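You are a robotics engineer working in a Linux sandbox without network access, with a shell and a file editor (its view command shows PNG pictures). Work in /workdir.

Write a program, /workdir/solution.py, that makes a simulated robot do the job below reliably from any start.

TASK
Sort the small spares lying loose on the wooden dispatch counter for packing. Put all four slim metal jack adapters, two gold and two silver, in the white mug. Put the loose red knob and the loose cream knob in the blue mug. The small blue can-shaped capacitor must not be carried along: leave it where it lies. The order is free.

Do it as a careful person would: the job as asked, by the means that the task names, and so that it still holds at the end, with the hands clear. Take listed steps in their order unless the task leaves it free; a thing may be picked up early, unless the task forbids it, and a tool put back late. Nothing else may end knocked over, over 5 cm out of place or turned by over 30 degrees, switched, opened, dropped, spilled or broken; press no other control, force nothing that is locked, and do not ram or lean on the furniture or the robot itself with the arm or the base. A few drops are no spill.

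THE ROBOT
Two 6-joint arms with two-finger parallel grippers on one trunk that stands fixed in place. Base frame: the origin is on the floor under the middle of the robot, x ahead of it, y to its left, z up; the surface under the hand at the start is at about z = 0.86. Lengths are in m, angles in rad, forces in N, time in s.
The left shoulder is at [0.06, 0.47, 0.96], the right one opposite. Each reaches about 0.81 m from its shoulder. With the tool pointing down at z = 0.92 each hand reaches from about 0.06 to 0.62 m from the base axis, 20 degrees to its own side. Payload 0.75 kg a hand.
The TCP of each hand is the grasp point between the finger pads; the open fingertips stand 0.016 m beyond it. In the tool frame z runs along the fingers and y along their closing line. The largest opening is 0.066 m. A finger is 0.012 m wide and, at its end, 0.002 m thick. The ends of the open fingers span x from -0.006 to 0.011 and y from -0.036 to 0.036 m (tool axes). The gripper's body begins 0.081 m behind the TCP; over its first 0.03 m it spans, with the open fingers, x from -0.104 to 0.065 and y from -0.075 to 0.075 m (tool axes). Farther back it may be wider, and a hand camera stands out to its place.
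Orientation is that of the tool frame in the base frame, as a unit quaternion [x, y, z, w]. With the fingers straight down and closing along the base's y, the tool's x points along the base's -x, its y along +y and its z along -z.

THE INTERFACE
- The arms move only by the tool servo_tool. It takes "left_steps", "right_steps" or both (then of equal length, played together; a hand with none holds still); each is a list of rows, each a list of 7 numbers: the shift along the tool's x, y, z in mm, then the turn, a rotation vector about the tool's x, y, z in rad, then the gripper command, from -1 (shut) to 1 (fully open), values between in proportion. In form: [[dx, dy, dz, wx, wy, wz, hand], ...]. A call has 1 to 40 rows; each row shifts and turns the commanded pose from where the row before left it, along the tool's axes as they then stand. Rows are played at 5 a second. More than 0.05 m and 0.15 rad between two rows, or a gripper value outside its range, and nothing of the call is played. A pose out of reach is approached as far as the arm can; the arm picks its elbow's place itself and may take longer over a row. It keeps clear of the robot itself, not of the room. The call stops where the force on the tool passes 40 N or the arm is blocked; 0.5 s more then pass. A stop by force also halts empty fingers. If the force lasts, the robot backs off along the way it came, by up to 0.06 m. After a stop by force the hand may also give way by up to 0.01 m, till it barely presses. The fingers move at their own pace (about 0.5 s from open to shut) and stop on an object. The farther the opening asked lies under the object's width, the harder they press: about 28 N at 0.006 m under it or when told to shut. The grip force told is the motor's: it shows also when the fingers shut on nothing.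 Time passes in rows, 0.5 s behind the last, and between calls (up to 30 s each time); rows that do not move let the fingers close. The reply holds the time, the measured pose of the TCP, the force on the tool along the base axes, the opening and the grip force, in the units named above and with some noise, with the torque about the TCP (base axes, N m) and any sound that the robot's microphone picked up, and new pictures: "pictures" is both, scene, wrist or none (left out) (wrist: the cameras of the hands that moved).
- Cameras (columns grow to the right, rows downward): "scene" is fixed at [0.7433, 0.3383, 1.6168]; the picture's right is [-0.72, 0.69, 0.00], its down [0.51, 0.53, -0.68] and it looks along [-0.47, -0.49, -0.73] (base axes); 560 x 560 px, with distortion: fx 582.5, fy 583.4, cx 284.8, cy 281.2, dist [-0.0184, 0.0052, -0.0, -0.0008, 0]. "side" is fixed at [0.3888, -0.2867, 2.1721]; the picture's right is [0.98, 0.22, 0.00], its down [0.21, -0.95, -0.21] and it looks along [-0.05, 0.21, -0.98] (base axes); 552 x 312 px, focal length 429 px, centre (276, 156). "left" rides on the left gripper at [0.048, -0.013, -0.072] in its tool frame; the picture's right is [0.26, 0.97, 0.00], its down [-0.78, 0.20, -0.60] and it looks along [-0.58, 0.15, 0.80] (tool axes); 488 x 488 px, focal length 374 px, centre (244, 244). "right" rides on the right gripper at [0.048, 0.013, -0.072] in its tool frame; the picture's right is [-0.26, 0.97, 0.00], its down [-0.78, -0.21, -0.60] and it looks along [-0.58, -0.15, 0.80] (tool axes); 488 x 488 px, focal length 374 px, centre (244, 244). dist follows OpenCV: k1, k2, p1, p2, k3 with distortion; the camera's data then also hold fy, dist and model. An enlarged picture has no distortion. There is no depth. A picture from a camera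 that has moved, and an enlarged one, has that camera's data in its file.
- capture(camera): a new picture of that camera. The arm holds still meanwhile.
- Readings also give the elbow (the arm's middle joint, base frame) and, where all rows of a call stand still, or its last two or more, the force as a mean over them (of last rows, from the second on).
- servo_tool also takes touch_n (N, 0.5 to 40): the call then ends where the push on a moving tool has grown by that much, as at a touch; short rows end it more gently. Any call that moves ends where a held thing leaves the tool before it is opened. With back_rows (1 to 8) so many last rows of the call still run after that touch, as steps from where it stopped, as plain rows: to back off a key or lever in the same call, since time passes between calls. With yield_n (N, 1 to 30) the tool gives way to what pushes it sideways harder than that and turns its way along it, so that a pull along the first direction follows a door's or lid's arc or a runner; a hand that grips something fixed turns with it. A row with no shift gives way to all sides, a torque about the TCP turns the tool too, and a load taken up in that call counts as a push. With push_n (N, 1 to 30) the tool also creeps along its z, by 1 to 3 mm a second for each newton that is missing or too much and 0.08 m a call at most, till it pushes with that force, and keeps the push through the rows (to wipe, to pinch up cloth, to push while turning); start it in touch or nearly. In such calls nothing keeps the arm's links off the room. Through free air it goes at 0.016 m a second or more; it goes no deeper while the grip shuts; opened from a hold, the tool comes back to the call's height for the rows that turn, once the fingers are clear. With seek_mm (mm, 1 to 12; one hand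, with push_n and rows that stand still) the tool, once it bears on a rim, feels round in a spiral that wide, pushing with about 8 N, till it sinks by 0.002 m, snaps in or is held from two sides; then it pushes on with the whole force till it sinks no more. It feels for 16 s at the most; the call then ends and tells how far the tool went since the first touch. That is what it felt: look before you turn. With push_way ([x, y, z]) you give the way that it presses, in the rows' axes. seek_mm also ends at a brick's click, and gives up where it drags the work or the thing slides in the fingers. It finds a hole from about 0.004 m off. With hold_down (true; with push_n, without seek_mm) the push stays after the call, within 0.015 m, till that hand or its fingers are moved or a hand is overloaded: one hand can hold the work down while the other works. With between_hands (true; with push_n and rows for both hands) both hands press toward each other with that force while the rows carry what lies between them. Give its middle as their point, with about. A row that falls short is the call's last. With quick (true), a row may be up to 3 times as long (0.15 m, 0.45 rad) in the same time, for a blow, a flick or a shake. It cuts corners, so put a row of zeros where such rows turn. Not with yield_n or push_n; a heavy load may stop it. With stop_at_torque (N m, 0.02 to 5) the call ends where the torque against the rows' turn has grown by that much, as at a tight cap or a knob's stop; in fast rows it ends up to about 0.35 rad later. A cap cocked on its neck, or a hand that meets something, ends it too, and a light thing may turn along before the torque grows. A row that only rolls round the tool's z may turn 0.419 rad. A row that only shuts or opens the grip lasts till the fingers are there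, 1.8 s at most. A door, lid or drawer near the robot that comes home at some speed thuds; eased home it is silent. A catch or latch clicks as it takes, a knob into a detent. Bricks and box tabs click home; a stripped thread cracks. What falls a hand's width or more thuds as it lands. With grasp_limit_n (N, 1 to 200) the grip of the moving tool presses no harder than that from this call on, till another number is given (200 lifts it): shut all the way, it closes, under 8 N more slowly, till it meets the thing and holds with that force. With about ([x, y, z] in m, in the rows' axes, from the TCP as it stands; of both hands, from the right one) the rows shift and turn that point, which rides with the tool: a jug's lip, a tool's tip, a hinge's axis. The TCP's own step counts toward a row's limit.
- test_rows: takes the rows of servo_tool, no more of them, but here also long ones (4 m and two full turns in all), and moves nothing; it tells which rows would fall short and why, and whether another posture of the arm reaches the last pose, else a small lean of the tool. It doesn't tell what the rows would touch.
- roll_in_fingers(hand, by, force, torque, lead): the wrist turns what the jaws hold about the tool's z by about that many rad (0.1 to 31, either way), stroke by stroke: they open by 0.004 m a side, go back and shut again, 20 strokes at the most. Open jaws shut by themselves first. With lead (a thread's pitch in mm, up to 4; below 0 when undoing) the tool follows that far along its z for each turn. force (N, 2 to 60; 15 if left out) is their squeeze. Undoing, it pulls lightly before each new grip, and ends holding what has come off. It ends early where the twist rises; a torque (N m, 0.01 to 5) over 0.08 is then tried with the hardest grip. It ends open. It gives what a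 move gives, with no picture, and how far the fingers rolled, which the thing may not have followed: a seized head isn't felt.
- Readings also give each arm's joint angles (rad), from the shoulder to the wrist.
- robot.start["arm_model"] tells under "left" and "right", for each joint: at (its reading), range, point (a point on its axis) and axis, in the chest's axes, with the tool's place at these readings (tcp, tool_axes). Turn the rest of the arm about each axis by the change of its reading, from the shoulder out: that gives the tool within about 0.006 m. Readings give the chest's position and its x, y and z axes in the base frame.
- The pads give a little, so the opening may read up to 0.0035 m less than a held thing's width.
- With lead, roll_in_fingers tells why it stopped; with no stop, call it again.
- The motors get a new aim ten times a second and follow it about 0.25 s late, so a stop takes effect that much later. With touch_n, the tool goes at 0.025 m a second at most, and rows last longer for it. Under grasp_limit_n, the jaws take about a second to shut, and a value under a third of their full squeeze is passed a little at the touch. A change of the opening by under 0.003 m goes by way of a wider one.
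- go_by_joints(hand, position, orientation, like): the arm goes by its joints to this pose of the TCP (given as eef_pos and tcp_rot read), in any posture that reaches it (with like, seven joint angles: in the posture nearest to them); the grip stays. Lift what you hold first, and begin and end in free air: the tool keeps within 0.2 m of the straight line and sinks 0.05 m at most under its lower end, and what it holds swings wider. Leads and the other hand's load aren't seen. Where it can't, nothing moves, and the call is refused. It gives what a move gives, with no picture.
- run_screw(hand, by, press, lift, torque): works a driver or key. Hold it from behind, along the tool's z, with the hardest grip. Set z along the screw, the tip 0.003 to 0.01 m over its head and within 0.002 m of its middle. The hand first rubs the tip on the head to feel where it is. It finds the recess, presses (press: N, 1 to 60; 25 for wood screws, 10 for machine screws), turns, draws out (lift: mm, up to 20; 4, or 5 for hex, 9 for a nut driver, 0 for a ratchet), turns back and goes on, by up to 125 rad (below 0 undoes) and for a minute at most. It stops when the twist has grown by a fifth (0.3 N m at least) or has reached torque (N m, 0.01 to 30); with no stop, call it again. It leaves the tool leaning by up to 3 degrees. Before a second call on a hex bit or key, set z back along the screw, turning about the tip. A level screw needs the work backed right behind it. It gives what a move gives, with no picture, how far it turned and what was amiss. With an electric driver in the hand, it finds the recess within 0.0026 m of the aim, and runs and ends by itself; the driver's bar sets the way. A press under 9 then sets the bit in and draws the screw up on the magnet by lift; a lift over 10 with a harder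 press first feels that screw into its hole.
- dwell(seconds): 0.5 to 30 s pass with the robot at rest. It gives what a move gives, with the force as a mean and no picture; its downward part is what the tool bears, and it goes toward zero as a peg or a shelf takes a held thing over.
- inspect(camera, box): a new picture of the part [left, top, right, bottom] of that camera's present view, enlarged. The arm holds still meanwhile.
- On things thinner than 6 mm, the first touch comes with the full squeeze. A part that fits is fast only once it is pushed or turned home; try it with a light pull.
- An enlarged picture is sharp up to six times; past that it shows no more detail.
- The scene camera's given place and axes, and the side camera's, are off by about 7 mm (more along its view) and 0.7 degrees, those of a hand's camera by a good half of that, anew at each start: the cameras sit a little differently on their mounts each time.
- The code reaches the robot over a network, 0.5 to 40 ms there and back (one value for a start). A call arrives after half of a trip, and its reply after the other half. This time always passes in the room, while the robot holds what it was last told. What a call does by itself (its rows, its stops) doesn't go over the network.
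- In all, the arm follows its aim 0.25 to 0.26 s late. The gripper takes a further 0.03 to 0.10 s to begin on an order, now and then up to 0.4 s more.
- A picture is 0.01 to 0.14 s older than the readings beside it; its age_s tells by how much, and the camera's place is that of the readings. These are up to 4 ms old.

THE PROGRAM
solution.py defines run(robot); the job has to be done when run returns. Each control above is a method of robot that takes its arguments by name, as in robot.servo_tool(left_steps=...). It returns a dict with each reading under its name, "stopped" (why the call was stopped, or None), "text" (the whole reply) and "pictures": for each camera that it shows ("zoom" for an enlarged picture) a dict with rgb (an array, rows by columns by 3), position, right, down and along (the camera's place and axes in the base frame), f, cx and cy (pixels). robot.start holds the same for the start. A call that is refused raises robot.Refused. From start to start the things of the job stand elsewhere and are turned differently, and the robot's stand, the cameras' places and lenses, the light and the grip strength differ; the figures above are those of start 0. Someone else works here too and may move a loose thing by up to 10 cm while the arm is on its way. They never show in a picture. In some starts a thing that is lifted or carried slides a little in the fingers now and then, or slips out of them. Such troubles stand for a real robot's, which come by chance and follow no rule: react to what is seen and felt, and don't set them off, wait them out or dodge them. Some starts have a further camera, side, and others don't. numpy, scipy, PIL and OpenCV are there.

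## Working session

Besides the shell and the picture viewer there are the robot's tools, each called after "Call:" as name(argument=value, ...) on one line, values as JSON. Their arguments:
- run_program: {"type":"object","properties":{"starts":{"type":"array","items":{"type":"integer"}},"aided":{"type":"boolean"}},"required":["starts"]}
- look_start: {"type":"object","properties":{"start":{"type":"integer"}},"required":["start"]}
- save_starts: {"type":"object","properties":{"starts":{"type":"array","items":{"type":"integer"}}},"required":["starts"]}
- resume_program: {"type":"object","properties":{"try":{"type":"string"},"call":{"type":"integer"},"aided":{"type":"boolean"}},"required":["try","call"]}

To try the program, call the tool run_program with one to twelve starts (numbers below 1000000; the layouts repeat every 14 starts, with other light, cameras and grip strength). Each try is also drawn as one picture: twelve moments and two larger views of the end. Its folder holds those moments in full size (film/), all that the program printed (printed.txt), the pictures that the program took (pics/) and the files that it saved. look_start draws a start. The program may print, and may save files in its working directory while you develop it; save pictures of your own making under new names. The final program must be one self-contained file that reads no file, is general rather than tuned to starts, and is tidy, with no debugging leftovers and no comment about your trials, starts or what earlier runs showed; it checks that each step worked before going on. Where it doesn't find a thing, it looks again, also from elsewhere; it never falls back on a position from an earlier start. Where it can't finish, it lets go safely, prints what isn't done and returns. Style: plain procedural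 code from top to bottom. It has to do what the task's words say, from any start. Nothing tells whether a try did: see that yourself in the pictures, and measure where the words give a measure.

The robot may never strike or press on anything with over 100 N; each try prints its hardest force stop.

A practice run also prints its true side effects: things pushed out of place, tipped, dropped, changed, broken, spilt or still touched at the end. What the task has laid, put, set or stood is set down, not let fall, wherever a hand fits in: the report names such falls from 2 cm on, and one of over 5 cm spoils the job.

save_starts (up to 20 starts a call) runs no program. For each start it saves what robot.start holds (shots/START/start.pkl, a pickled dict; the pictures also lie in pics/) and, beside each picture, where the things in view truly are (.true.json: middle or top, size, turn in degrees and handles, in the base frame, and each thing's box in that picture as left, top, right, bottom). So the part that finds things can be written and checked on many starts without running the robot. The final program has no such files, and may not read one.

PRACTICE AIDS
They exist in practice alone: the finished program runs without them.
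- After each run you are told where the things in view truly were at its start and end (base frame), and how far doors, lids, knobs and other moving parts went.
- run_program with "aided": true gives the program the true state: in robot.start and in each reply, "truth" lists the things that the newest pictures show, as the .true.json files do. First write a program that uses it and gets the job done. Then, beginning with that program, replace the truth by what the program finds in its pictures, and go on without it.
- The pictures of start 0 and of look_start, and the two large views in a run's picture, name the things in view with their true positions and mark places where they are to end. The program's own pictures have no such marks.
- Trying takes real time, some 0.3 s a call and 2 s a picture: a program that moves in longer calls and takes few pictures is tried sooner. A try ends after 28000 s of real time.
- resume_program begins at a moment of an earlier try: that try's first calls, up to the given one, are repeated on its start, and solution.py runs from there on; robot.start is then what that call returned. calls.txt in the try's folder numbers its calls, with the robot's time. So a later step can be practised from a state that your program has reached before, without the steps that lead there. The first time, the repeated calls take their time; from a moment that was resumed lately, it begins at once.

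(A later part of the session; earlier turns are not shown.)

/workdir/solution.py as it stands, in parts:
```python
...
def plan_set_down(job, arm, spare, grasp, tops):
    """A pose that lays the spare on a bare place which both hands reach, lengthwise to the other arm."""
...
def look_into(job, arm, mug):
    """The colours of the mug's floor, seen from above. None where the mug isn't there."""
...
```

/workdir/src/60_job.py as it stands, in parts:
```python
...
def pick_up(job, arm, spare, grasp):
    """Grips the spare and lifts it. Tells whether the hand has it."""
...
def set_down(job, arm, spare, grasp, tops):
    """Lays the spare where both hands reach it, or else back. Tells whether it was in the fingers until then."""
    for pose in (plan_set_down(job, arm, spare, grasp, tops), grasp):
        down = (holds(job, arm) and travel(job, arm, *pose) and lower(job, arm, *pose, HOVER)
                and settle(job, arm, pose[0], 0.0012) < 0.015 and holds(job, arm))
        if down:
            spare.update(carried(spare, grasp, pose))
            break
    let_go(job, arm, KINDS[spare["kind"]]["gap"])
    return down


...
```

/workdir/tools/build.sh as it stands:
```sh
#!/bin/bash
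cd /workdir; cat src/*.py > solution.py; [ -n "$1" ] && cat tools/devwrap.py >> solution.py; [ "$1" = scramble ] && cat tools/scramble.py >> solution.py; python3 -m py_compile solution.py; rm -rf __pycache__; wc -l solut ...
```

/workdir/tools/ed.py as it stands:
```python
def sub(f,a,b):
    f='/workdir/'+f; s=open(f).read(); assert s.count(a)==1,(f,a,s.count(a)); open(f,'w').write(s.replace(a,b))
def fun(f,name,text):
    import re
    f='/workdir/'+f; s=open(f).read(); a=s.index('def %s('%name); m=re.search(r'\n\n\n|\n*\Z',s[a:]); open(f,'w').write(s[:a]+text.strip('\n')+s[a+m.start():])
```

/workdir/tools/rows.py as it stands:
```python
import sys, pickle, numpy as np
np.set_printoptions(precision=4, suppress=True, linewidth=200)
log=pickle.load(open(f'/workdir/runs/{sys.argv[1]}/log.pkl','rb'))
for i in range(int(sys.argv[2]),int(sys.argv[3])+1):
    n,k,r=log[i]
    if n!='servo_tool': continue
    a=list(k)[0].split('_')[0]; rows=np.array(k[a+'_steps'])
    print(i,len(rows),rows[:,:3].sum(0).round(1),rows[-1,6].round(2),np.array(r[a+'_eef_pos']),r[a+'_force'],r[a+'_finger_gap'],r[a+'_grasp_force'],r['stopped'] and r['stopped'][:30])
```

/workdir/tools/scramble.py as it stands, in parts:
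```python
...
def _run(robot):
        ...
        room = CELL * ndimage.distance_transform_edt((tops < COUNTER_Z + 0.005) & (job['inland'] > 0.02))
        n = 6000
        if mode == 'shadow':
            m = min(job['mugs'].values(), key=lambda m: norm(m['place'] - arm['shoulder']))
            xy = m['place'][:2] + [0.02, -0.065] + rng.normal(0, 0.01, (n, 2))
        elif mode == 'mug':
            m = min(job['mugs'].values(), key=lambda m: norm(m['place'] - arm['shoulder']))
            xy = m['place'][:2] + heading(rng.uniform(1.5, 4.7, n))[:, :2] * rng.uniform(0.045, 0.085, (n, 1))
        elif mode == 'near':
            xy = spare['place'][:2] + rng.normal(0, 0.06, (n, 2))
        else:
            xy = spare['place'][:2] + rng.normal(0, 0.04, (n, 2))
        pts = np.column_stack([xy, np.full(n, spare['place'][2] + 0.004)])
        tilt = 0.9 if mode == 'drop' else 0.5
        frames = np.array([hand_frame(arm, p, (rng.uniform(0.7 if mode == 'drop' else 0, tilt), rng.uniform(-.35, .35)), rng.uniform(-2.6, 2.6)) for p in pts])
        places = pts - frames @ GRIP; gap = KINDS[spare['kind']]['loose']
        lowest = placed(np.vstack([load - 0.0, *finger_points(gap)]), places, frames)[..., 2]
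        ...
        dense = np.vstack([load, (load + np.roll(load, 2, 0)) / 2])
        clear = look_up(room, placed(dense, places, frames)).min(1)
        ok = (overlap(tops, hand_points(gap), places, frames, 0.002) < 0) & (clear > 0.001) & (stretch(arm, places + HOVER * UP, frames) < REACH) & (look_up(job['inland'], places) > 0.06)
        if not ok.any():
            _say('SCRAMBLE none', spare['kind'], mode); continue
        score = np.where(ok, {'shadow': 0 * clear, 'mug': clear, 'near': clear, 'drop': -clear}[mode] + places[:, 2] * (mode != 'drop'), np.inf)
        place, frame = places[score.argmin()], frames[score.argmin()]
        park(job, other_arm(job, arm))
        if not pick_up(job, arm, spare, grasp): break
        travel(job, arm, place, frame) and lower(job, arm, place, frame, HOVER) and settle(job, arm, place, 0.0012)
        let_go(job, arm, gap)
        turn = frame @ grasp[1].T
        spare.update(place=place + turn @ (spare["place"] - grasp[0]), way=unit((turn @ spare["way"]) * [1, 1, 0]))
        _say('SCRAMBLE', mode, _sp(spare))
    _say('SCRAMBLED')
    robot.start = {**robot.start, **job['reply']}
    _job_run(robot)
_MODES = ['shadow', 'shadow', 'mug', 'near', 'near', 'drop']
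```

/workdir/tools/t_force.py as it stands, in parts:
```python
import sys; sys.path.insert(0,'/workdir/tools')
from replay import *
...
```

```bash
cd /workdir; cat > /tmp/e.py <<'E'
import sys; sys.path.insert(0,'/workdir/tools')
from ed import *
sub('src/60_job.py','for pose in (plan_set_down(job, arm, spare, grasp, tops), grasp):','for pose in 2 * [plan_set_down(job, arm, spare, grasp, tops), grasp]:')
sub('tools/scramble.py',"        elif mode == 'near':","""        elif mode == 'cross':
            xy = np.array([0.43, 0.11] if spare['kind'] == 'adapter' else [0.45, -0.26 if arm['side'] < 0 else -0.13]) + rng.normal(0, 0.02, (n, 2)); mode = 'drop'
        elif mode == 'near':""")
sub('tools/scramble.py',"['shadow', 'shadow', 'mug', 'near', 'near', 'drop']","['shadow', 'shadow', 'shadow', 'cross', 'cross', 'mug']")
sub('tools/scramble.py',"        if not pick_up(job, arm, spare, grasp): break","        if mode in ('shadow', 'mug') and look_into(job, arm, m) is None: break\n        if not pick_up(job, arm, spare, grasp): break")
E
python3 /tmp/e.py; tools/build.sh; cp solution.py final_candidate.txt; tools/build.sh scramble; python3 -c "import solution"
```

```text
962 solution.py
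1098 solution.py
```

Call:
run_program(starts=[128,130,131,134,135,138], aided=true)

```text
start 128: the program ran to its end; ended at 549 s after 317 calls; force stops 0; side effects: none; picture: runs/013_start128/film.png
truly, at the start (base frame, m): jack adapter middle [0.396, -0.045, 0.866], turned -45.0 degrees; mug middle [0.549, -0.267, 0.907], turned 159.0 degrees; jack adapter middle [0.404, -0.235, 0.866], turned 86.0 degrees; jack adapter middle [0.429, -0.316, 0.866], turned 98.0 degrees; jack adapter middle [0.454, -0.169, 0.866], turned -122.0 degrees; spare knob middle [0.522, -0.14, 0.869], turned 137.0 degrees; mug middle [0.549, 0.058, 0.907], turned -85.0 degrees; spare knob middle [0.473, 0.04, 0.869], turned 172.0 degrees; capacitor middle [0.324, 0.093, 0.869], turned 149.0 degrees; ink pad middle [0.41, 0.37, 0.866], turned 93.0 degrees; dispatch card middle [0.41, 0.65, 0.86], turned 90.0 degrees; rubber stamp middle [0.41, 0.23, 0.896], turned 90.0 degrees; scale tare button middle [0.584, 0.25, 0.909], slid to -0.0 (shut 0.0, open 0.004); printer print button middle [0.715, 0.635, 0.974], slid to -0.0 (shut 0.0, open 0.004); tape box middle [0.43, -0.44, 0.87], turned 94.0 degrees; parcel scale middle [0.71, 0.35, 0.887], turned -90.0 degrees
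truly, at the end (base frame, m): jack adapter middle [0.571, -0.271, 0.886], turned -37.0 degrees; mug middle [0.551, -0.266, 0.907], turned 157.0 degrees; jack adapter middle [0.591, -0.278, 0.896], turned -66.0 degrees; jack adapter middle [0.559, -0.281, 0.877], turned -159.0 degrees; jack adapter middle [0.562, -0.267, 0.873], turned -71.0 degrees; spare knob middle [0.535, 0.076, 0.878], turned -34.0 degrees; mug middle [0.549, 0.058, 0.907], turned -85.0 degrees; spare knob middle [0.561, 0.066, 0.876], turned -139.0 degrees; capacitor middle [0.324, 0.093, 0.869], turned 149.0 degrees; tape box middle [0.43, -0.44, 0.87], turned 94.0 degrees; ink pad middle [0.41, 0.37, 0.866], turned 93.0 degrees; dispatch card middle [0.41, 0.65, 0.86], turned 90.0 degrees; compact disc case middle [0.43, -0.67, 0.865], turned 100.0 degrees; wrapper power switch middle [0.537, -0.56, 0.899], turned to -0.0 degrees (shut 0.0, open 38.0); wrapper seal button middle [0.546, -0.62, 0.903], slid to -0.0 (shut 0.0, open 0.004); rubber stamp middle [0.41, 0.23, 0.896], turned 90.0 degrees
truly, parts that move: scale tare button slides from 0 (shut) to 4 (open) mm: -0 at the start, -0 to -0 on the way, -0 at the end; printer print button slides from 0 (shut) to 4 (open) mm: -0 at the start, -0 to -0 on the way, -0 at the end; top label drawer slides from 0 (shut) to 368 (open) mm: 0 at the start, 0 to 0 on the way, 0 at the end; rewinder feed reel turns from 0 (shut) to 360 (open) degrees: 0 at the start, 0 to 0 on the way, 0 at the end; rewinder crank turns from 0 (shut) to 360 (open) degrees: 0 at the start, 0 to 0 on the way, 0 at the end; top shirt drawer slides from 0 (shut) to 368 (open) mm: 0 at the start, 0 to 0 on the way, 0 at the end; shrink wrapper hood turns from 0 (shut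) to 70 (open) degrees: -0 at the start, -0 to -0 on the way, -0 at the end; wrapper power switch turns from 0 (shut) to 38 (open) degrees: -0 at the start, -0 to -0 on the way, -0 at the end

start 130: the program ran to its end; ended at 395 s after 234 calls; force stops 0; side effects: none; picture: runs/013_start130/film.png
truly, at the start (base frame, m): jack adapter middle [0.453, -0.157, 0.866], turned 29.0 degrees; mug middle [0.571, -0.243, 0.907], turned 0.0 degrees; jack adapter middle [0.395, -0.163, 0.866], turned -17.0 degrees; jack adapter middle [0.468, -0.214, 0.866], turned 69.0 degrees; jack adapter middle [0.331, -0.245, 0.866], turned -171.0 degrees; spare knob middle [0.347, -0.088, 0.869], turned 49.0 degrees; mug middle [0.573, 0.047, 0.907], turned -35.0 degrees; spare knob middle [0.467, 0.091, 0.869], turned -129.0 degrees; capacitor middle [0.34, 0.078, 0.869], turned 159.0 degrees; ink pad middle [0.41, 0.37, 0.866], turned 93.0 degrees; dispatch card middle [0.41, 0.65, 0.86], turned 90.0 degrees; rubber stamp middle [0.41, 0.23, 0.896], turned 90.0 degrees; tape box middle [0.43, -0.453, 0.87], turned 94.0 degrees; scale tare button middle [0.584, 0.25, 0.909], slid to -0.0 (shut 0.0, open 0.004)
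truly, at the end (base frame, m): jack adapter middle [0.547, -0.237, 0.873], turned -48.0 degrees; mug middle [0.571, -0.243, 0.907], turned 0.0 degrees; jack adapter middle [0.542, -0.231, 0.883], turned -108.0 degrees; jack adapter middle [0.554, -0.251, 0.873], turned -56.0 degrees; jack adapter middle [0.554, -0.241, 0.883], turned -61.0 degrees; spare knob middle [0.568, 0.054, 0.876], turned 74.0 degrees; mug middle [0.573, 0.047, 0.907], turned -35.0 degrees; spare knob middle [0.549, 0.074, 0.878], turned -155.0 degrees; capacitor middle [0.34, 0.078, 0.869], turned 159.0 degrees; tape box middle [0.43, -0.453, 0.87], turned 94.0 degrees; ink pad middle [0.41, 0.37, 0.866], turned 93.0 degrees; compact disc case middle [0.43, -0.67, 0.865], turned 100.0 degrees; wrapper power switch middle [0.537, -0.56, 0.899], turned to -0.0 degrees (shut 0.0, open 38.0); wrapper seal button middle [0.546, -0.62, 0.903], slid to -0.0 (shut 0.0, open 0.004); rubber stamp middle [0.41, 0.23, 0.896], turned 90.0 degrees; scale tare button middle [0.584, 0.25, 0.909], slid to -0.0 (shut 0.0, open 0.004)
truly, parts that move: scale tare button slides from 0 (shut) to 4 (open) mm: -0 at the start, -0 to -0 on the way, -0 at the end; top label drawer slides from 0 (shut) to 368 (open) mm: 0 at the start, 0 to 0 on the way, 0 at the end; rewinder feed reel turns from 0 (shut) to 360 (open) degrees: 0 at the start, 0 to 0 on the way, 0 at the end; rewinder crank turns from 0 (shut) to 360 (open) degrees: 0 at the start, 0 to 0 on the way, 0 at the end; top shirt drawer slides from 0 (shut) to 368 (open) mm: 0 at the start, 0 to 0 on the way, 0 at the end; shrink wrapper hood turns from 0 (shut) to 70 (open) degrees: -0 at the start, -0 to -0 on the way, -0 at the end; wrapper power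 switch turns from 0 (shut) to 38 (open) degrees: -0 at the start, -0 to -0 on the way, -0 at the end; wrapper seal button slides from 0 (shut) to 4 (open) mm: -0 at the start, -0 to -0 on the way, -0 at the end

start 131: the program ran to its end; ended at 529 s after 306 calls; force stops 0; side effects: none; picture: runs/013_start131/film.png
truly, at the start (base frame, m): jack adapter middle [0.373, -0.196, 0.866], turned 119.0 degrees; mug middle [0.57, -0.293, 0.907], turned -90.0 degrees; jack adapter middle [0.42, -0.301, 0.866], turned 61.0 degrees; jack adapter middle [0.336, -0.286, 0.866], turned 144.0 degrees; jack adapter middle [0.394, -0.07, 0.866], turned 33.0 degrees; spare knob middle [0.444, -0.157, 0.869], turned -60.0 degrees; mug middle [0.565, 0.031, 0.907], turned 147.0 degrees; spare knob middle [0.424, 0.099, 0.869], turned -147.0 degrees; capacitor middle [0.4, 0.01, 0.869], turned 30.0 degrees; ink pad middle [0.41, 0.37, 0.866], turned 93.0 degrees; dispatch card middle [0.41, 0.65, 0.86], turned 90.0 degrees; rubber stamp middle [0.41, 0.23, 0.896], turned 90.0 degrees; scale tare button middle [0.584, 0.25, 0.909], slid to -0.0 (shut 0.0, open 0.004); printer print button middle [0.715, 0.635, 0.974], slid to -0.0 (shut 0.0, open 0.004); tape box middle [0.43, -0.472, 0.87], turned 94.0 degrees; parcel scale middle [0.71, 0.35, 0.887], turned -90.0 degrees
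truly, at the end (base frame, m): jack adapter middle [0.578, -0.277, 0.873], turned -55.0 degrees; mug middle [0.568, -0.284, 0.907], turned -101.0 degrees; jack adapter middle [0.575, -0.264, 0.875], turned 127.0 degrees; jack adapter middle [0.564, -0.258, 0.873], turned 129.0 degrees; jack adapter middle [0.585, -0.289, 0.896], turned 178.0 degrees; spare knob middle [0.581, 0.04, 0.878], turned 175.0 degrees; mug middle [0.565, 0.031, 0.907], turned 147.0 degrees; spare knob middle [0.589, 0.013, 0.876], turned -137.0 degrees; capacitor middle [0.4, 0.01, 0.869], turned 30.0 degrees; tape box middle [0.43, -0.472, 0.87], turned 94.0 degrees; ink pad middle [0.41, 0.37, 0.866], turned 93.0 degrees; dispatch card middle [0.41, 0.65, 0.86], turned 90.0 degrees; compact disc case middle [0.43, -0.67, 0.865], turned 100.0 degrees; wrapper power switch middle [0.537, -0.56, 0.899], turned to -0.0 degrees (shut 0.0, open 38.0); rubber stamp middle [0.41, 0.23, 0.896], turned 90.0 degrees; wrapper seal button middle [0.546, -0.62, 0.903], slid to -0.0 (shut 0.0, open 0.004)
truly, parts that move: scale tare button slides from 0 (shut) to 4 (open) mm: -0 at the start, -0 to -0 on the way, -0 at the end; printer print button slides from 0 (shut) to 4 (open) mm: -0 at the start, -0 to -0 on the way, -0 at the end; top label drawer slides from 0 (shut) to 368 (open) mm: 0 at the start, 0 to 0 on the way, 0 at the end; rewinder feed reel turns from 0 (shut) to 360 (open) degrees: 0 at the start, 0 to 0 on the way, 0 at the end; rewinder crank turns from 0 (shut) to 360 (open) degrees: 0 at the start, 0 to 0 on the way, 0 at the end; top shirt drawer slides from 0 (shut) to 368 (open) mm: 0 at the start, 0 to 0 on the way, 0 at the end; shrink wrapper hood turns from 0 (shut) to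 70 (open) degrees: -0 at the start, -0 to -0 on the way, -0 at the end; wrapper power switch turns from 0 (shut) to 38 (open) degrees: -0 at the start, -0 to -0 on the way, -0 at the end

start 134: the program ran to its end; ended at 1067 s after 603 calls; force stops 5, the hardest at 40 N; side effects: mug blue was pushed out of place; picture: runs/013_start134/film.png
truly, at the start (base frame, m): jack adapter middle [0.579, -0.041, 0.866], turned 29.0 degrees; mug middle [0.613, -0.168, 0.907], turned -90.0 degrees; jack adapter middle [0.507, -0.125, 0.866], turned 177.0 degrees; jack adapter middle [0.34, -0.114, 0.866], turned -8.0 degrees; jack adapter middle [0.397, -0.013, 0.866], turned -114.0 degrees; spare knob middle [0.486, -0.055, 0.869], turned 163.0 degrees; mug middle [0.613, 0.068, 0.907], turned 90.0 degrees; spare knob middle [0.471, 0.113, 0.869], turned -141.0 degrees; capacitor middle [0.326, 0.14, 0.869], turned 178.0 degrees; rubber stamp middle [0.41, 0.23, 0.896], turned 90.0 degrees; tape box middle [0.473, -0.346, 0.87], turned 94.0 degrees; scale tare button middle [0.584, 0.25, 0.909], slid to -0.0 (shut 0.0, open 0.004); ink pad middle [0.41, 0.37, 0.866], turned 93.0 degrees
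truly, at the end (base frame, m): jack adapter middle [0.616, -0.003, 0.866], turned 82.0 degrees; mug middle [0.613, -0.168, 0.907], turned -90.0 degrees; jack adapter middle [0.61, -0.142, 0.873], turned -72.0 degrees; jack adapter middle [0.616, -0.152, 0.873], turned -69.0 degrees; jack adapter middle [0.599, -0.14, 0.886], turned -23.0 degrees; spare knob middle [0.378, 0.043, 0.871], turned 135.0 degrees; mug middle [0.384, 0.179, 0.919], turned 108.0 degrees; spare knob middle [0.39, 0.158, 0.88], turned 64.0 degrees; capacitor middle [0.326, 0.14, 0.869], turned 178.0 degrees; ink pad middle [0.41, 0.37, 0.866], turned 93.0 degrees; dispatch card middle [0.41, 0.65, 0.86], turned 90.0 degrees; compact disc case middle [0.43, -0.67, 0.865], turned 100.0 degrees; tape box middle [0.473, -0.346, 0.87], turned 94.0 degrees; wrapper power switch middle [0.537, -0.56, 0.899], turned to -0.0 degrees (shut 0.0, open 38.0); wrapper seal button middle [0.546, -0.62, 0.903], slid to -0.0 (shut 0.0, open 0.004); rubber stamp middle [0.41, 0.23, 0.896], turned 90.0 degrees
truly, parts that move: scale tare button slides from 0 (shut) to 4 (open) mm: -0 at the start, -0 to -0 on the way, -0 at the end; wrapper power switch turns from 0 (shut) to 38 (open) degrees: -0 at the start, -0 to -0 on the way, -0 at the end; wrapper seal button slides from 0 (shut) to 4 (open) mm: -0 at the start, -0 to -0 on the way, -0 at the end; rewinder feed reel turns from 0 (shut) to 360 (open) degrees: 0 at the start, 0 to 0 on the way, 0 at the end; top label drawer slides from 0 (shut) to 368 (open) mm: 0 at the start, 0 to 0 on the way, 0 at the end; rewinder crank turns from 0 (shut) to 360 (open) degrees: 0 at the start, 0 to 0 on the way, 0 at the end; shrink wrapper hood turns from 0 (shut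) to 70 (open) degrees: -0 at the start, -0 to -0 on the way, -0 at the end; top shirt drawer slides from 0 (shut) to 368 (open) mm: 0 at the start, 0 to 0 on the way, 0 at the end
Not done: 1 adapter(s) not seen to arrive in the white mug.
Not done: 1 knob(s) not seen to arrive in the blue mug.

start 135: the program ran to its end; ended at 405 s after 226 calls; force stops 0; side effects: none; picture: runs/013_start135/film.png
truly, at the start (base frame, m): jack adapter middle [0.397, -0.034, 0.866], turned -2.0 degrees; mug middle [0.572, -0.177, 0.907], turned 121.0 degrees; jack adapter middle [0.47, -0.286, 0.866], turned -101.0 degrees; jack adapter middle [0.338, -0.185, 0.866], turned 92.0 degrees; jack adapter middle [0.383, -0.122, 0.866], turned -152.0 degrees; spare knob middle [0.463, -0.18, 0.869], turned -67.0 degrees; mug middle [0.561, 0.055, 0.907], turned 97.0 degrees; spare knob middle [0.325, -0.037, 0.869], turned -166.0 degrees; capacitor middle [0.375, 0.035, 0.869], turned -45.0 degrees; ink pad middle [0.41, 0.37, 0.866], turned 93.0 degrees; tape box middle [0.43, -0.415, 0.87], turned 94.0 degrees; dispatch card middle [0.41, 0.65, 0.86], turned 90.0 degrees; rubber stamp middle [0.41, 0.23, 0.896], turned 90.0 degrees; scale tare button middle [0.584, 0.25, 0.909], slid to -0.0 (shut 0.0, open 0.004); printer print button middle [0.715, 0.635, 0.974], slid to -0.0 (shut 0.0, open 0.004); parcel scale middle [0.71, 0.35, 0.887], turned -90.0 degrees
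truly, at the end (base frame, m): jack adapter middle [0.565, -0.118, 0.873], turned -55.0 degrees; mug middle [0.56, -0.107, 0.907], turned 118.0 degrees; jack adapter middle [0.572, -0.135, 0.884], turned 110.0 degrees; jack adapter middle [0.566, -0.116, 0.886], turned 93.0 degrees; jack adapter middle [0.57, -0.129, 0.873], turned -69.0 degrees; spare knob middle [0.568, 0.039, 0.876], turned -78.0 degrees; mug middle [0.561, 0.055, 0.907], turned 97.0 degrees; spare knob middle [0.549, 0.021, 0.878], turned 92.0 degrees; capacitor middle [0.375, 0.035, 0.869], turned -45.0 degrees; tape box middle [0.43, -0.415, 0.87], turned 94.0 degrees; ink pad middle [0.41, 0.37, 0.866], turned 93.0 degrees; compact disc case middle [0.43, -0.67, 0.865], turned 100.0 degrees; wrapper power switch middle [0.537, -0.56, 0.899], turned to -0.0 degrees (shut 0.0, open 38.0); wrapper seal button middle [0.546, -0.62, 0.903], slid to -0.0 (shut 0.0, open 0.004); rubber stamp middle [0.41, 0.23, 0.896], turned 90.0 degrees; scale tare button middle [0.584, 0.25, 0.909], slid to -0.0 (shut 0.0, open 0.004)
truly, parts that move: scale tare button slides from 0 (shut) to 4 (open) mm: -0 at the start, -0 to -0 on the way, -0 at the end; printer print button slides from 0 (shut) to 4 (open) mm: -0 at the start, -0 to -0 on the way, -0 at the end; wrapper seal button slides from 0 (shut) to 4 (open) mm: -0 at the start, -0 to -0 on the way, -0 at the end; top label drawer slides from 0 (shut) to 368 (open) mm: 0 at the start, 0 to 0 on the way, 0 at the end; rewinder feed reel turns from 0 (shut) to 360 (open) degrees: 0 at the start, 0 to 0 on the way, 0 at the end; rewinder crank turns from 0 (shut) to 360 (open) degrees: 0 at the start, 0 to 0 on the way, 0 at the end; shrink wrapper hood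 turns from 0 (shut) to 70 (open) degrees: -0 at the start, -0 to -0 on the way, -0 at the end; mailer cupboard door turns from 0 (shut) to 105 (open) degrees: 0 at the start, 0 to 0 on the way, 0 at the end

start 138: the program ran to its end; ended at 477 s after 268 calls; force stops 0; side effects: none; picture: runs/013_start138/film.png
truly, at the start (base frame, m): jack adapter middle [0.506, -0.11, 0.866], turned -180.0 degrees; mug middle [0.57, -0.23, 0.907], turned -90.0 degrees; jack adapter middle [0.345, -0.227, 0.866], turned 68.0 degrees; jack adapter middle [0.428, -0.181, 0.866], turned 106.0 degrees; jack adapter middle [0.356, -0.022, 0.866], turned -46.0 degrees; spare knob middle [0.428, -0.012, 0.869], turned 24.0 degrees; mug middle [0.553, 0.032, 0.907], turned 94.0 degrees; spare knob middle [0.468, 0.062, 0.869], turned -138.0 degrees; capacitor middle [0.36, 0.037, 0.869], turned 118.0 degrees; rubber stamp middle [0.41, 0.23, 0.896], turned 90.0 degrees; tape box middle [0.43, -0.409, 0.87], turned 94.0 degrees; scale tare button middle [0.584, 0.25, 0.909], slid to -0.0 (shut 0.0, open 0.004); ink pad middle [0.41, 0.37, 0.866], turned 93.0 degrees
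truly, at the end (base frame, m): jack adapter middle [0.564, -0.212, 0.884], turned -139.0 degrees; mug middle [0.578, -0.226, 0.907], turned -91.0 degrees; jack adapter middle [0.583, -0.196, 0.884], turned -115.0 degrees; jack adapter middle [0.578, -0.212, 0.873], turned -93.0 degrees; jack adapter middle [0.576, -0.21, 0.893], turned -79.0 degrees; spare knob middle [0.551, -0.003, 0.878], turned 158.0 degrees; mug middle [0.553, 0.032, 0.907], turned 95.0 degrees; spare knob middle [0.559, 0.021, 0.876], turned -169.0 degrees; capacitor middle [0.36, 0.037, 0.869], turned 118.0 degrees; tape box middle [0.43, -0.409, 0.87], turned 94.0 degrees; ink pad middle [0.41, 0.37, 0.866], turned 93.0 degrees; compact disc case middle [0.43, -0.67, 0.865], turned 100.0 degrees; wrapper power switch middle [0.537, -0.56, 0.899], turned to -0.0 degrees (shut 0.0, open 38.0); wrapper seal button middle [0.546, -0.62, 0.903], slid to -0.0 (shut 0.0, open 0.004); rubber stamp middle [0.41, 0.23, 0.896], turned 90.0 degrees; scale tare button middle [0.584, 0.25, 0.909], slid to -0.0 (shut 0.0, open 0.004)
truly, parts that move: scale tare button slides from 0 (shut) to 4 (open) mm: -0 at the start, -0 to -0 on the way, -0 at the end; wrapper power switch turns from 0 (shut) to 38 (open) degrees: -0 at the start, -0 to -0 on the way, -0 at the end; top label drawer slides from 0 (shut) to 368 (open) mm: 0 at the start, 0 to 0 on the way, 0 at the end; rewinder feed reel turns from 0 (shut) to 360 (open) degrees: 0 at the start, 0 to 0 on the way, 0 at the end; top shirt drawer slides from 0 (shut) to 368 (open) mm: 0 at the start, 0 to 0 on the way, 0 at the end; rewinder crank turns from 0 (shut) to 360 (open) degrees: 0 at the start, 0 to 0 on the way, 0 at the end; shrink wrapper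 hood turns from 0 (shut) to 70 (open) degrees: -0 at the start, -0 to -0 on the way, -0 at the end; wrapper seal button slides from 0 (shut) to 4 (open) mm: -0 at the start, -0 to -0 on the way, -0 at the end
```

```bash
cd /workdir; grep -v " name " runs/013_start134/dev.txt | grep -E "SCRAMBLE|find_|plan_move|False|TEXT|None," | cut -c1-200 | head -48
```

```text
[30 t=48.9] find_mugs {'blue': ([613.0, 47.0], 87), 'white': ([612.0, -153.0], -93)}
[30 t=48.9] find_spares adapter(572,-32,-59)0.89 adapter(343,-103,-100)0.89 adapter(506,-144,85)0.84 knob(486,-58,0)0.79 adapter(412,-23,155)0.78 knob(471,110,0)0.76
[30 t=48.9] SCRAMBLE none adapter shadow
[30 t=48.9] SCRAMBLE none adapter shadow
[30 t=48.9] SCRAMBLE none adapter shadow
[45 t=82.3] SCRAMBLE drop knob(447,-188,-9)0.79
[63 t=111.3] SCRAMBLE drop adapter(414,47,-28)0.78
[83 t=153.5] SCRAMBLE mug knob(558,50,-123)0.76
[83 t=153.5] SCRAMBLED
[112 t=199.6] find_mugs {'blue': ([613.0, 48.0], 87), 'white': ([612.0, -152.0], -93)}
[112 t=199.6] find_spares adapter(572,-31,-59)0.89 adapter(344,-102,-100)0.88 knob(554,51,0)0.84 adapter(507,-143,85)0.84 adapter(416,30,-24)0.79 knob(589,-220,0)0.69
[112 t=199.6] plan_move adapter(572,-31,-59)0.89 right grasp [28 -1 80] release [30  0  0]
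[121 t=224.6]    TEXT ['stopped in row 3 (right hand): the held thing left the tool; the commanded pose is now the measured one']
[123 t=228.6] pick_up (False, 0.0258)
[153 t=280.5] find_mugs {'blue': ([613.0, 48.0], 84), 'white': ([612.0, -152.0], -93)}
[153 t=280.5] find_spares adapter(581,-26,-59)0.90 adapter(343,-102,-100)0.89 knob(555,52,0)0.85 adapter(506,-143,85)0.84 adapter(417,29,-24)0.82 knob(589,-222,0)0.65
[153 t=280.5] plan_move adapter(581,-26,-59)0.90 right grasp [ 31  -7 -74] release [  30   10 -150]
[164 t=301.9] pick_up (False, 0.0258)
[194 t=353.7] find_mugs {'blue': ([613.0, 48.0], 87), 'white': ([612.0, -152.0], -90)}
[194 t=353.7] find_spares adapter(593,-11,-40)0.91 adapter(343,-102,-100)0.87 adapter(508,-143,90)0.84 knob(555,51,0)0.82 adapter(417,29,-24)0.80 knob(589,-221,0)0.61
[194 t=353.7] plan_move adapter(593,-11,-40)0.91 right grasp [ 40 -10 121] release [30 10 25]
[206 t=381.1] pick_up (False, 0.0259)
[236 t=433.3] find_mugs {'blue': ([613.0, 48.0], 87), 'white': ([612.0, -152.0], -93)}
[236 t=433.3] find_spares adapter(343,-102,-100)0.90 knob(555,51,0)0.86 adapter(508,-143,90)0.83 knob(589,-220,0)0.78 adapter(416,30,-24)0.76 adapter(601,-3,-30)0.72
[236 t=433.3] plan_move adapter(343,-102,-100)0.90 right grasp [ 0  0 27] release [35  0  0]
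[258 t=474.3] plan_move knob(555,51,0)0.86 left grasp [24 15 41] release [45  0  0]
[284 t=515.8] plan_move adapter(508,-143,90)0.83 right grasp [  2 -14  62] release [  30   10 -150]
[306 t=554.1] plan_move knob(589,-220,0)0.78 right grasp [ 27 -18  -2] release [60  0  0]
[308 t=559.2] check_mug (None, 0.0)
[338 t=611.8] find_mugs {'blue': ([613.0, 48.0], 84), 'white': ([612.0, -152.0], -87)}
[338 t=611.8] find_spares adapter(416,30,-24)0.80 knob(589,-223,0)0.59 adapter(600,-2,-30)0.55
[338 t=611.8] plan_move adapter(416,30,-24)0.80 right grasp [ 13 -12 -71] release [  30   10 -150]
[361 t=647.8] plan_move knob(589,-223,0)0.59 right grasp [ 14  11 154] release [60  0  0]
[363 t=652.9] check_mug (None, 0.0)
[393 t=704.2] find_mugs {'blue': ([613.0, 48.0], 87), 'white': ([612.0, -152.0], -87)}
[393 t=704.2] find_spares adapter(600,-2,-30)0.68 knob(589,-219,0)0.65
[393 t=704.2] plan_move adapter(600,-2,-30)0.68 right grasp [ 39  -6 132] release [30 10 25]
[401 t=724.6] settle False n=2 err [ 2.5 -0.6 79.8]
[404 t=729.4] pick_up (False, 0.0255)
[434 t=782.8] find_mugs {'blue': ([618.0, 52.0], 87), 'white': ([612.0, -152.0], -90)}
[434 t=782.8] find_spares adapter(600,0,-35)0.92 knob(590,-221,0)0.70
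[434 t=782.8] plan_move adapter(600,0,-35)0.92 right grasp [ 42 -22 -55] release [  30   10 -149]
[445 t=804.9] pick_up (False, 0.0263)
[475 t=857.3] find_mugs {'blue': ([618.0, 53.0], 87), 'white': ([612.0, -152.0], -90)}
[475 t=857.3] find_spares knob(594,-229,0)0.60 adapter(603,3,-19)0.51
[475 t=857.3] plan_move knob(594,-229,0)0.60 right grasp [14  8 15] release None
[498 t=894.1] plan_move adapter(603,3,-19)0.51 right grasp [ 44 -12 -50] release [  30   10 -150]
[510 t=917.7]    TEXT ['stopped in row 10 (right hand): the force on the tool passed its limit at 40 N (the readings are from after the stop); the commanded pose is now the measured one']
```

View /workdir/runs/013_start134/film.png

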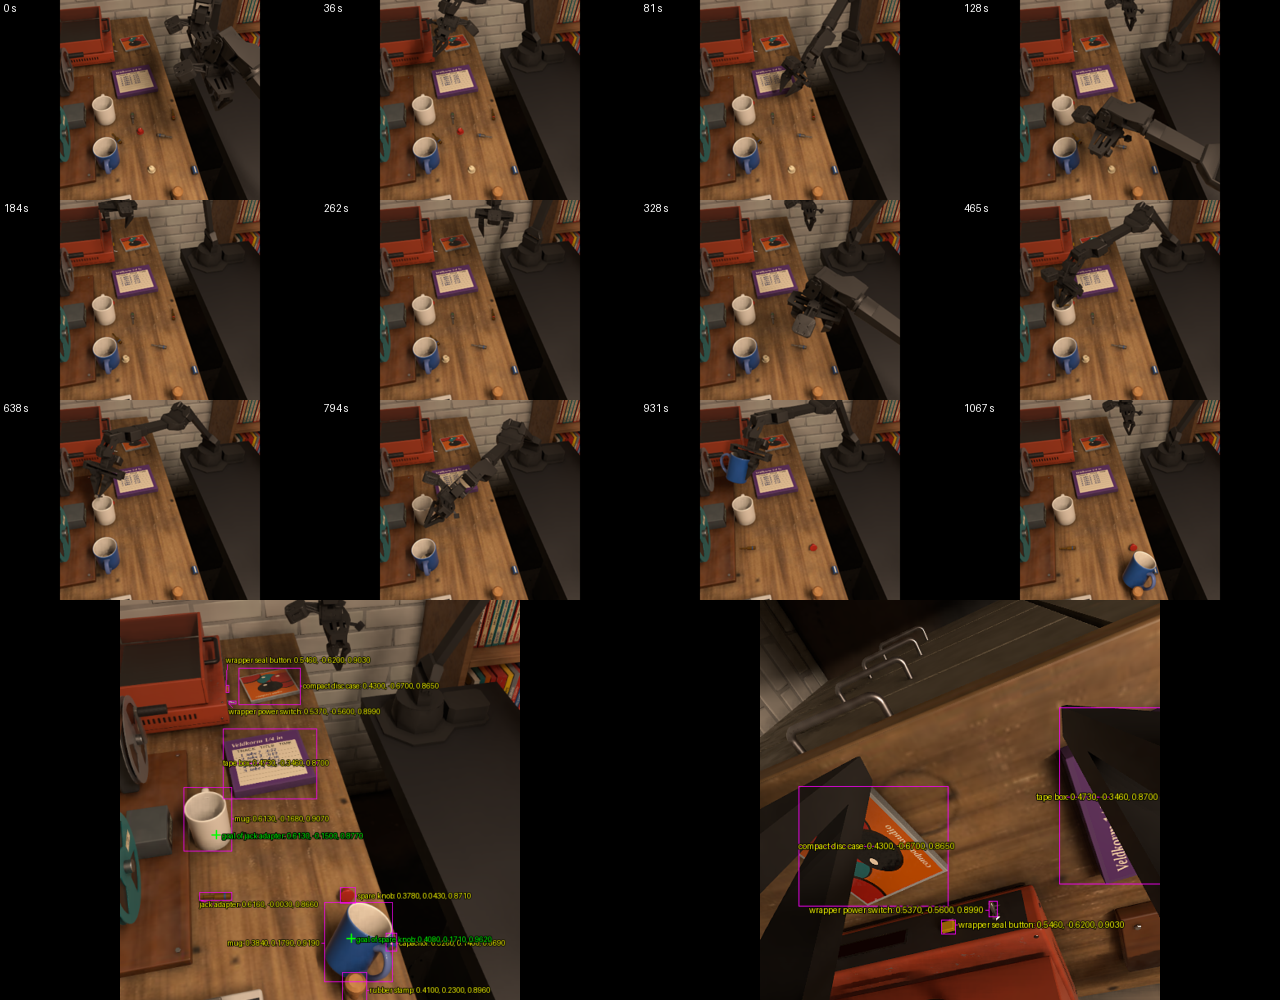

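```bash
cd /workdir; grep -v " name " runs/013_start134/dev.txt | grep -E "^\[(30|11[0-9]|12[0-9]|15[4-9]|16[0-9]|19[5-9]|20[0-9]|39[4-9]|40[0-9]|43[5-9]|44[0-9]|50[0-9]|51[0-9]) " | grep -vE "find_|SCRAMBLE|survey" | cut -c1-130; python3 tools/rows.py 013_start134 115 123; python3 tools/rows.py 013_start134 157 164;  python3 tools/rows.py 013_start134 198 206; python3 tools/rows.py 013_start134 502 514; grep -h -A6 "plan_move gold(57" runs/009_start78/dev.txt runs/010_start92/dev.txt | cut -c1-120
```

```text
[30 t=48.9] calibrate (True, None)
[30 t=48.9] calibrate links 82 marks 4130 miss 0.27
[112 t=199.6] calibrate (True, None)
[112 t=199.6] calibrate links 164 marks 8441 miss 0.26
[112 t=199.6] plan_move adapter(572,-31,-59)0.89 right grasp [28 -1 80] release [30  0  0]
[114 t=210.3] check_mug (array([-1., -1.,  0.]), 0.85)
[117 t=220.3] still_there True
[119 t=222.0] settle True n=2 err [-0.5  0.6  0.4]
[121 t=224.6]    TEXT ['stopped in row 3 (right hand): the held thing left the tool; the commanded pose is now the measured one']
[123 t=228.6] pick_up (False, 0.0258)
[155 t=287.5] check_mug (array([-1., -1.,  0.]), 0.84)
[158 t=293.2] still_there True
[160 t=294.9] settle True n=2 err [ 0.5 -0.7 -0.9]
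[164 t=301.9] pick_up (False, 0.0258)
[196 t=360.5] check_mug (array([-1., -1.,  0.]), 0.85)
[200 t=372.4] still_there True
[202 t=374.2] settle True n=2 err [-0.1 -0.3  0.2]
[206 t=381.1] pick_up (False, 0.0259)
[395 t=711.1] check_mug (array([-1., -1.,  0.]), 0.81)
[399 t=723.1] still_there True
[401 t=724.6] settle False n=2 err [ 2.5 -0.6 79.8]
[404 t=729.4] pick_up (False, 0.0255)
[436 t=789.6] check_mug (array([-1., -1.,  0.]), 0.81)
[439 t=795.9] still_there True
[441 t=797.6] settle True n=2 err [0.8 0.3 1.1]
[445 t=804.9] pick_up (False, 0.0263)
[500 t=898.6] check_mug (array([-1., -1.,  0.]), 0.91)
[503 t=905.1] still_there True
[508 t=909.0] settle True n=5 err [-0.3  1.7  0.8]
[510 t=917.7]    TEXT ['stopped in row 10 (right hand): the force on the tool passed its limit at 40 N (the readings are from afte
[511 t=919.1]    TEXT ['stopped in row 5 (right hand): the force on the tool passed its limit at 40 N (the readings are from after
[512 t=920.5]    TEXT ['stopped in row 5 (right hand): the force on the tool passed its limit at 40 N (the readings are from after
[513 t=922.0]    TEXT ['stopped in row 6 (right hand): the force on the tool passed its limit at 40 N (the readings are from after
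[513 t=922.0] pick_up (True, 0.0057)
[514 t=923.6]    TEXT ['stopped in row 6 (right hand): the force on the tool passed its limit at 40 N (the readings are from after
[518 t=930.9] check_mug (array([-1.,  0.,  0.]), 0.63)
115 35 [28.6 45.7 29.9] -0.21 [ 0.5682 -0.0314  1.0213] [0.7, 0.3, 3.8] 0.0258 0.2 None
116 9 [ 7.8 66.3 93.7] -0.21 [ 0.5651 -0.0299  0.905 ] [-20.9, -18.8, -1.4] 0.0258 0.1 None
118 2 [ 1.5  8.4 14.4] -0.21 [ 0.566  -0.0292  0.8929] [3.7, 1.8, 5.7] 0.0258 0.0 None
119 1 [0.9 5.  5.9] -0.21 [ 0.5644 -0.0298  0.8845] [4.0, 3.9, 6.0] 0.0258 0.1 None
120 4 [0. 0. 0.] -1.0 [ 0.5642 -0.0296  0.8839] [-3.2, -2.6, 4.3] 0.0098 32.7 None
121 10 [ -12.4  -75.9 -118.7] -1.0 [ 0.5634 -0.0304  0.8869] [-11.7, -10.0, -2.1] 0.0 25.8 stopped in row 3 (right hand):
122 10 [ -11.7  -73.8 -116.3] -1.0 [ 0.5639 -0.029   1.0098] [24.3, 21.9, 5.1] 0.0 25.7 None
123 4 [0. 0. 0.] -0.21 [ 0.5639 -0.0291  1.011 ] [3.4, 3.5, -4.8] 0.0258 0.0 None
157 9 [ 31.2 -63.7  88.9] -0.21 [ 0.5753 -0.0278  0.9068] [-21.6, -20.1, -2.5] 0.026 0.0 None
159 2 [ 3.3 -9.8 14.6] -0.21 [ 0.5754 -0.0276  0.894 ] [2.2, 3.3, 6.0] 0.026 0.0 None
160 1 [ 0.9 -5.4  6.4] -0.21 [ 0.5758 -0.0301  0.8834] [-19.9, -18.3, 0.8] 0.026 0.1 None
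161 4 [0. 0. 0.] -1.0 [ 0.5768 -0.0304  0.8848] [2.2, 1.5, 5.4] 0.0 25.3 None
162 4 [0. 0. 0.] -0.21 [ 0.5765 -0.0301  0.8849] [-6.7, -5.7, -1.8] 0.0258 0.0 None
163 10 [ -37.9   78.6 -117.5] -0.21 [ 0.5776 -0.0294  1.0019] [25.9, 22.6, 5.2] 0.0258 0.1 None
164 2 [ -8.2  17.6 -22.3] -0.21 [ 0.577 -0.03   1.031] [24.2, 22.2, 6.3] 0.0258 0.0 None
198 1 [0. 0. 0.] -0.21 [ 0.582  -0.0141  1.017 ] [-8.4, -8.4, 0.2] 0.0262 0.0 None
199 9 [-55.9  57.6  80. ] -0.21 [ 0.5806 -0.012   0.9079] [0.3, -0.7, 5.4] 0.0262 0.0 None
201 3 [-9.7 11.6 13.4] -0.21 [ 0.5794 -0.0137  0.8879] [0.4, 0.3, 4.5] 0.0262 0.1 None
202 1 [-2.7  3.   4.2] -0.21 [ 0.5792 -0.0142  0.8818] [0.4, 1.5, 4.3] 0.0262 0.0 None
203 4 [0. 0. 0.] -1.0 [ 0.5797 -0.0139  0.8817] [-1.8, -1.4, 3.5] 0.0001 25.9 None
204 4 [0. 0. 0.] -0.21 [ 0.5796 -0.0138  0.8817] [-2.9, -2.5, -0.4] 0.0259 0.1 None
205 10 [  68.7  -73.3 -106. ] -0.21 [ 0.58   -0.0124  0.9922] [1.7, 0.6, -7.9] 0.0259 0.0 None
206 2 [ 17.2 -18.1 -25.3] -0.21 [ 0.5802 -0.0132  1.029 ] [0.2, 0.4, -7.4] 0.0259 0.0 None
502 9 [ 69.2 -49.3  71.6] -0.21 [0.5989 0.0052 0.9621] [-14.6, -14.5, 11.0] 0.0268 2.8 None
504 1 [ 3.8 -7.  -5.7] -0.21 [ 0.5867 -0.0067  0.9044] [-19.7, -19.7, -0.6] 0.0257 0.1 None
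505 1 [-2.7  3.5  6.4] -0.21 [ 0.5936 -0.0023  0.9065] [2.7, 2.6, 5.6] 0.0257 0.0 None
506 2 [11.3 -7.4 12.4] -0.21 [ 0.5931 -0.002   0.8897] [1.9, 3.2, 5.6] 0.0257 0.0 None
507 1 [ 3.5 -2.6  3.8] -0.21 [ 0.593  -0.0019  0.8855] [2.9, 4.1, 6.9] 0.0259 0.3 None
508 1 [ 1.3 -1.2  1.2] -0.21 [ 0.5925 -0.0007  0.8842] [7.5, 7.1, 5.7] 0.0259 0.2 None
509 4 [0. 0. 0.] -1.0 [0.5932 0.0002 0.8865] [0.3, -0.2, 6.5] 0.0133 32.9 None
510 10 [-85.4  62.8 -93. ] -1.0 [ 0.5925 -0.0026  0.9172] [-6.4, -5.8, -2.6] 0.0057 33.3 stopped in row 10 (right hand)
511 8 [-67.3  46.5 -75.2] -1.0 [ 0.5893 -0.0052  0.9095] [-11.6, -10.4, -4.7] 0.0057 32.7 stopped in row 5 (right hand):
512 8 [-71.5  47.8 -82.8] -1.0 [ 0.5875 -0.007   0.9074] [-8.3, -7.6, -2.1] 0.0057 32.8 stopped in row 5 (right hand):
513 10 [-72.8  47.3 -85.5] -1.0 [ 0.5865 -0.0087  0.9126] [-10.9, -11.5, -4.2] 0.0057 33.1 stopped in row 6 (right hand):
514 8 [-69.5  44.2 -82.4] -1.0 [ 0.5847 -0.0105  0.9116] [-8.3, -8.6, -2.7] 0.0057 33.1 stopped in row 6 (right hand):
[52 t=94.3] plan_move gold(572,-33,-59)0.84 right grasp [ 25  -8 -83] release [  30   10 -150]
[55 t=100.7] still_there True
[57 t=102.3] settle True n=2 err [ 0.8 -1.5 -0.2]
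[60 t=107.4] pick_up (True, 0.0114)
[62 t=110.5] check_mug (array([-1., -1.,  0.]), 0.93)
[68 t=117.0] settle True n=5 err [ 0.4 -0.4  1.4]
[68 t=117.0] inside
--
[52 t=92.9] plan_move gold(572,-32,-59)0.86 right grasp [ 25  -8 -83] release [  30   10 -150]
[55 t=99.1] still_there True
[57 t=100.7] settle True n=2 err [-0.   0.2  0.3]
[60 t=105.7] pick_up (True, 0.0109)
[62 t=108.8] check_mug (array([0., 0., 0.]), 0.89)
[64 t=110.5] check_mug (array([1., 0., 0.]), 0.99)
[69 t=115.1] settle True n=5 err [0.3 0.4 2.7]
```

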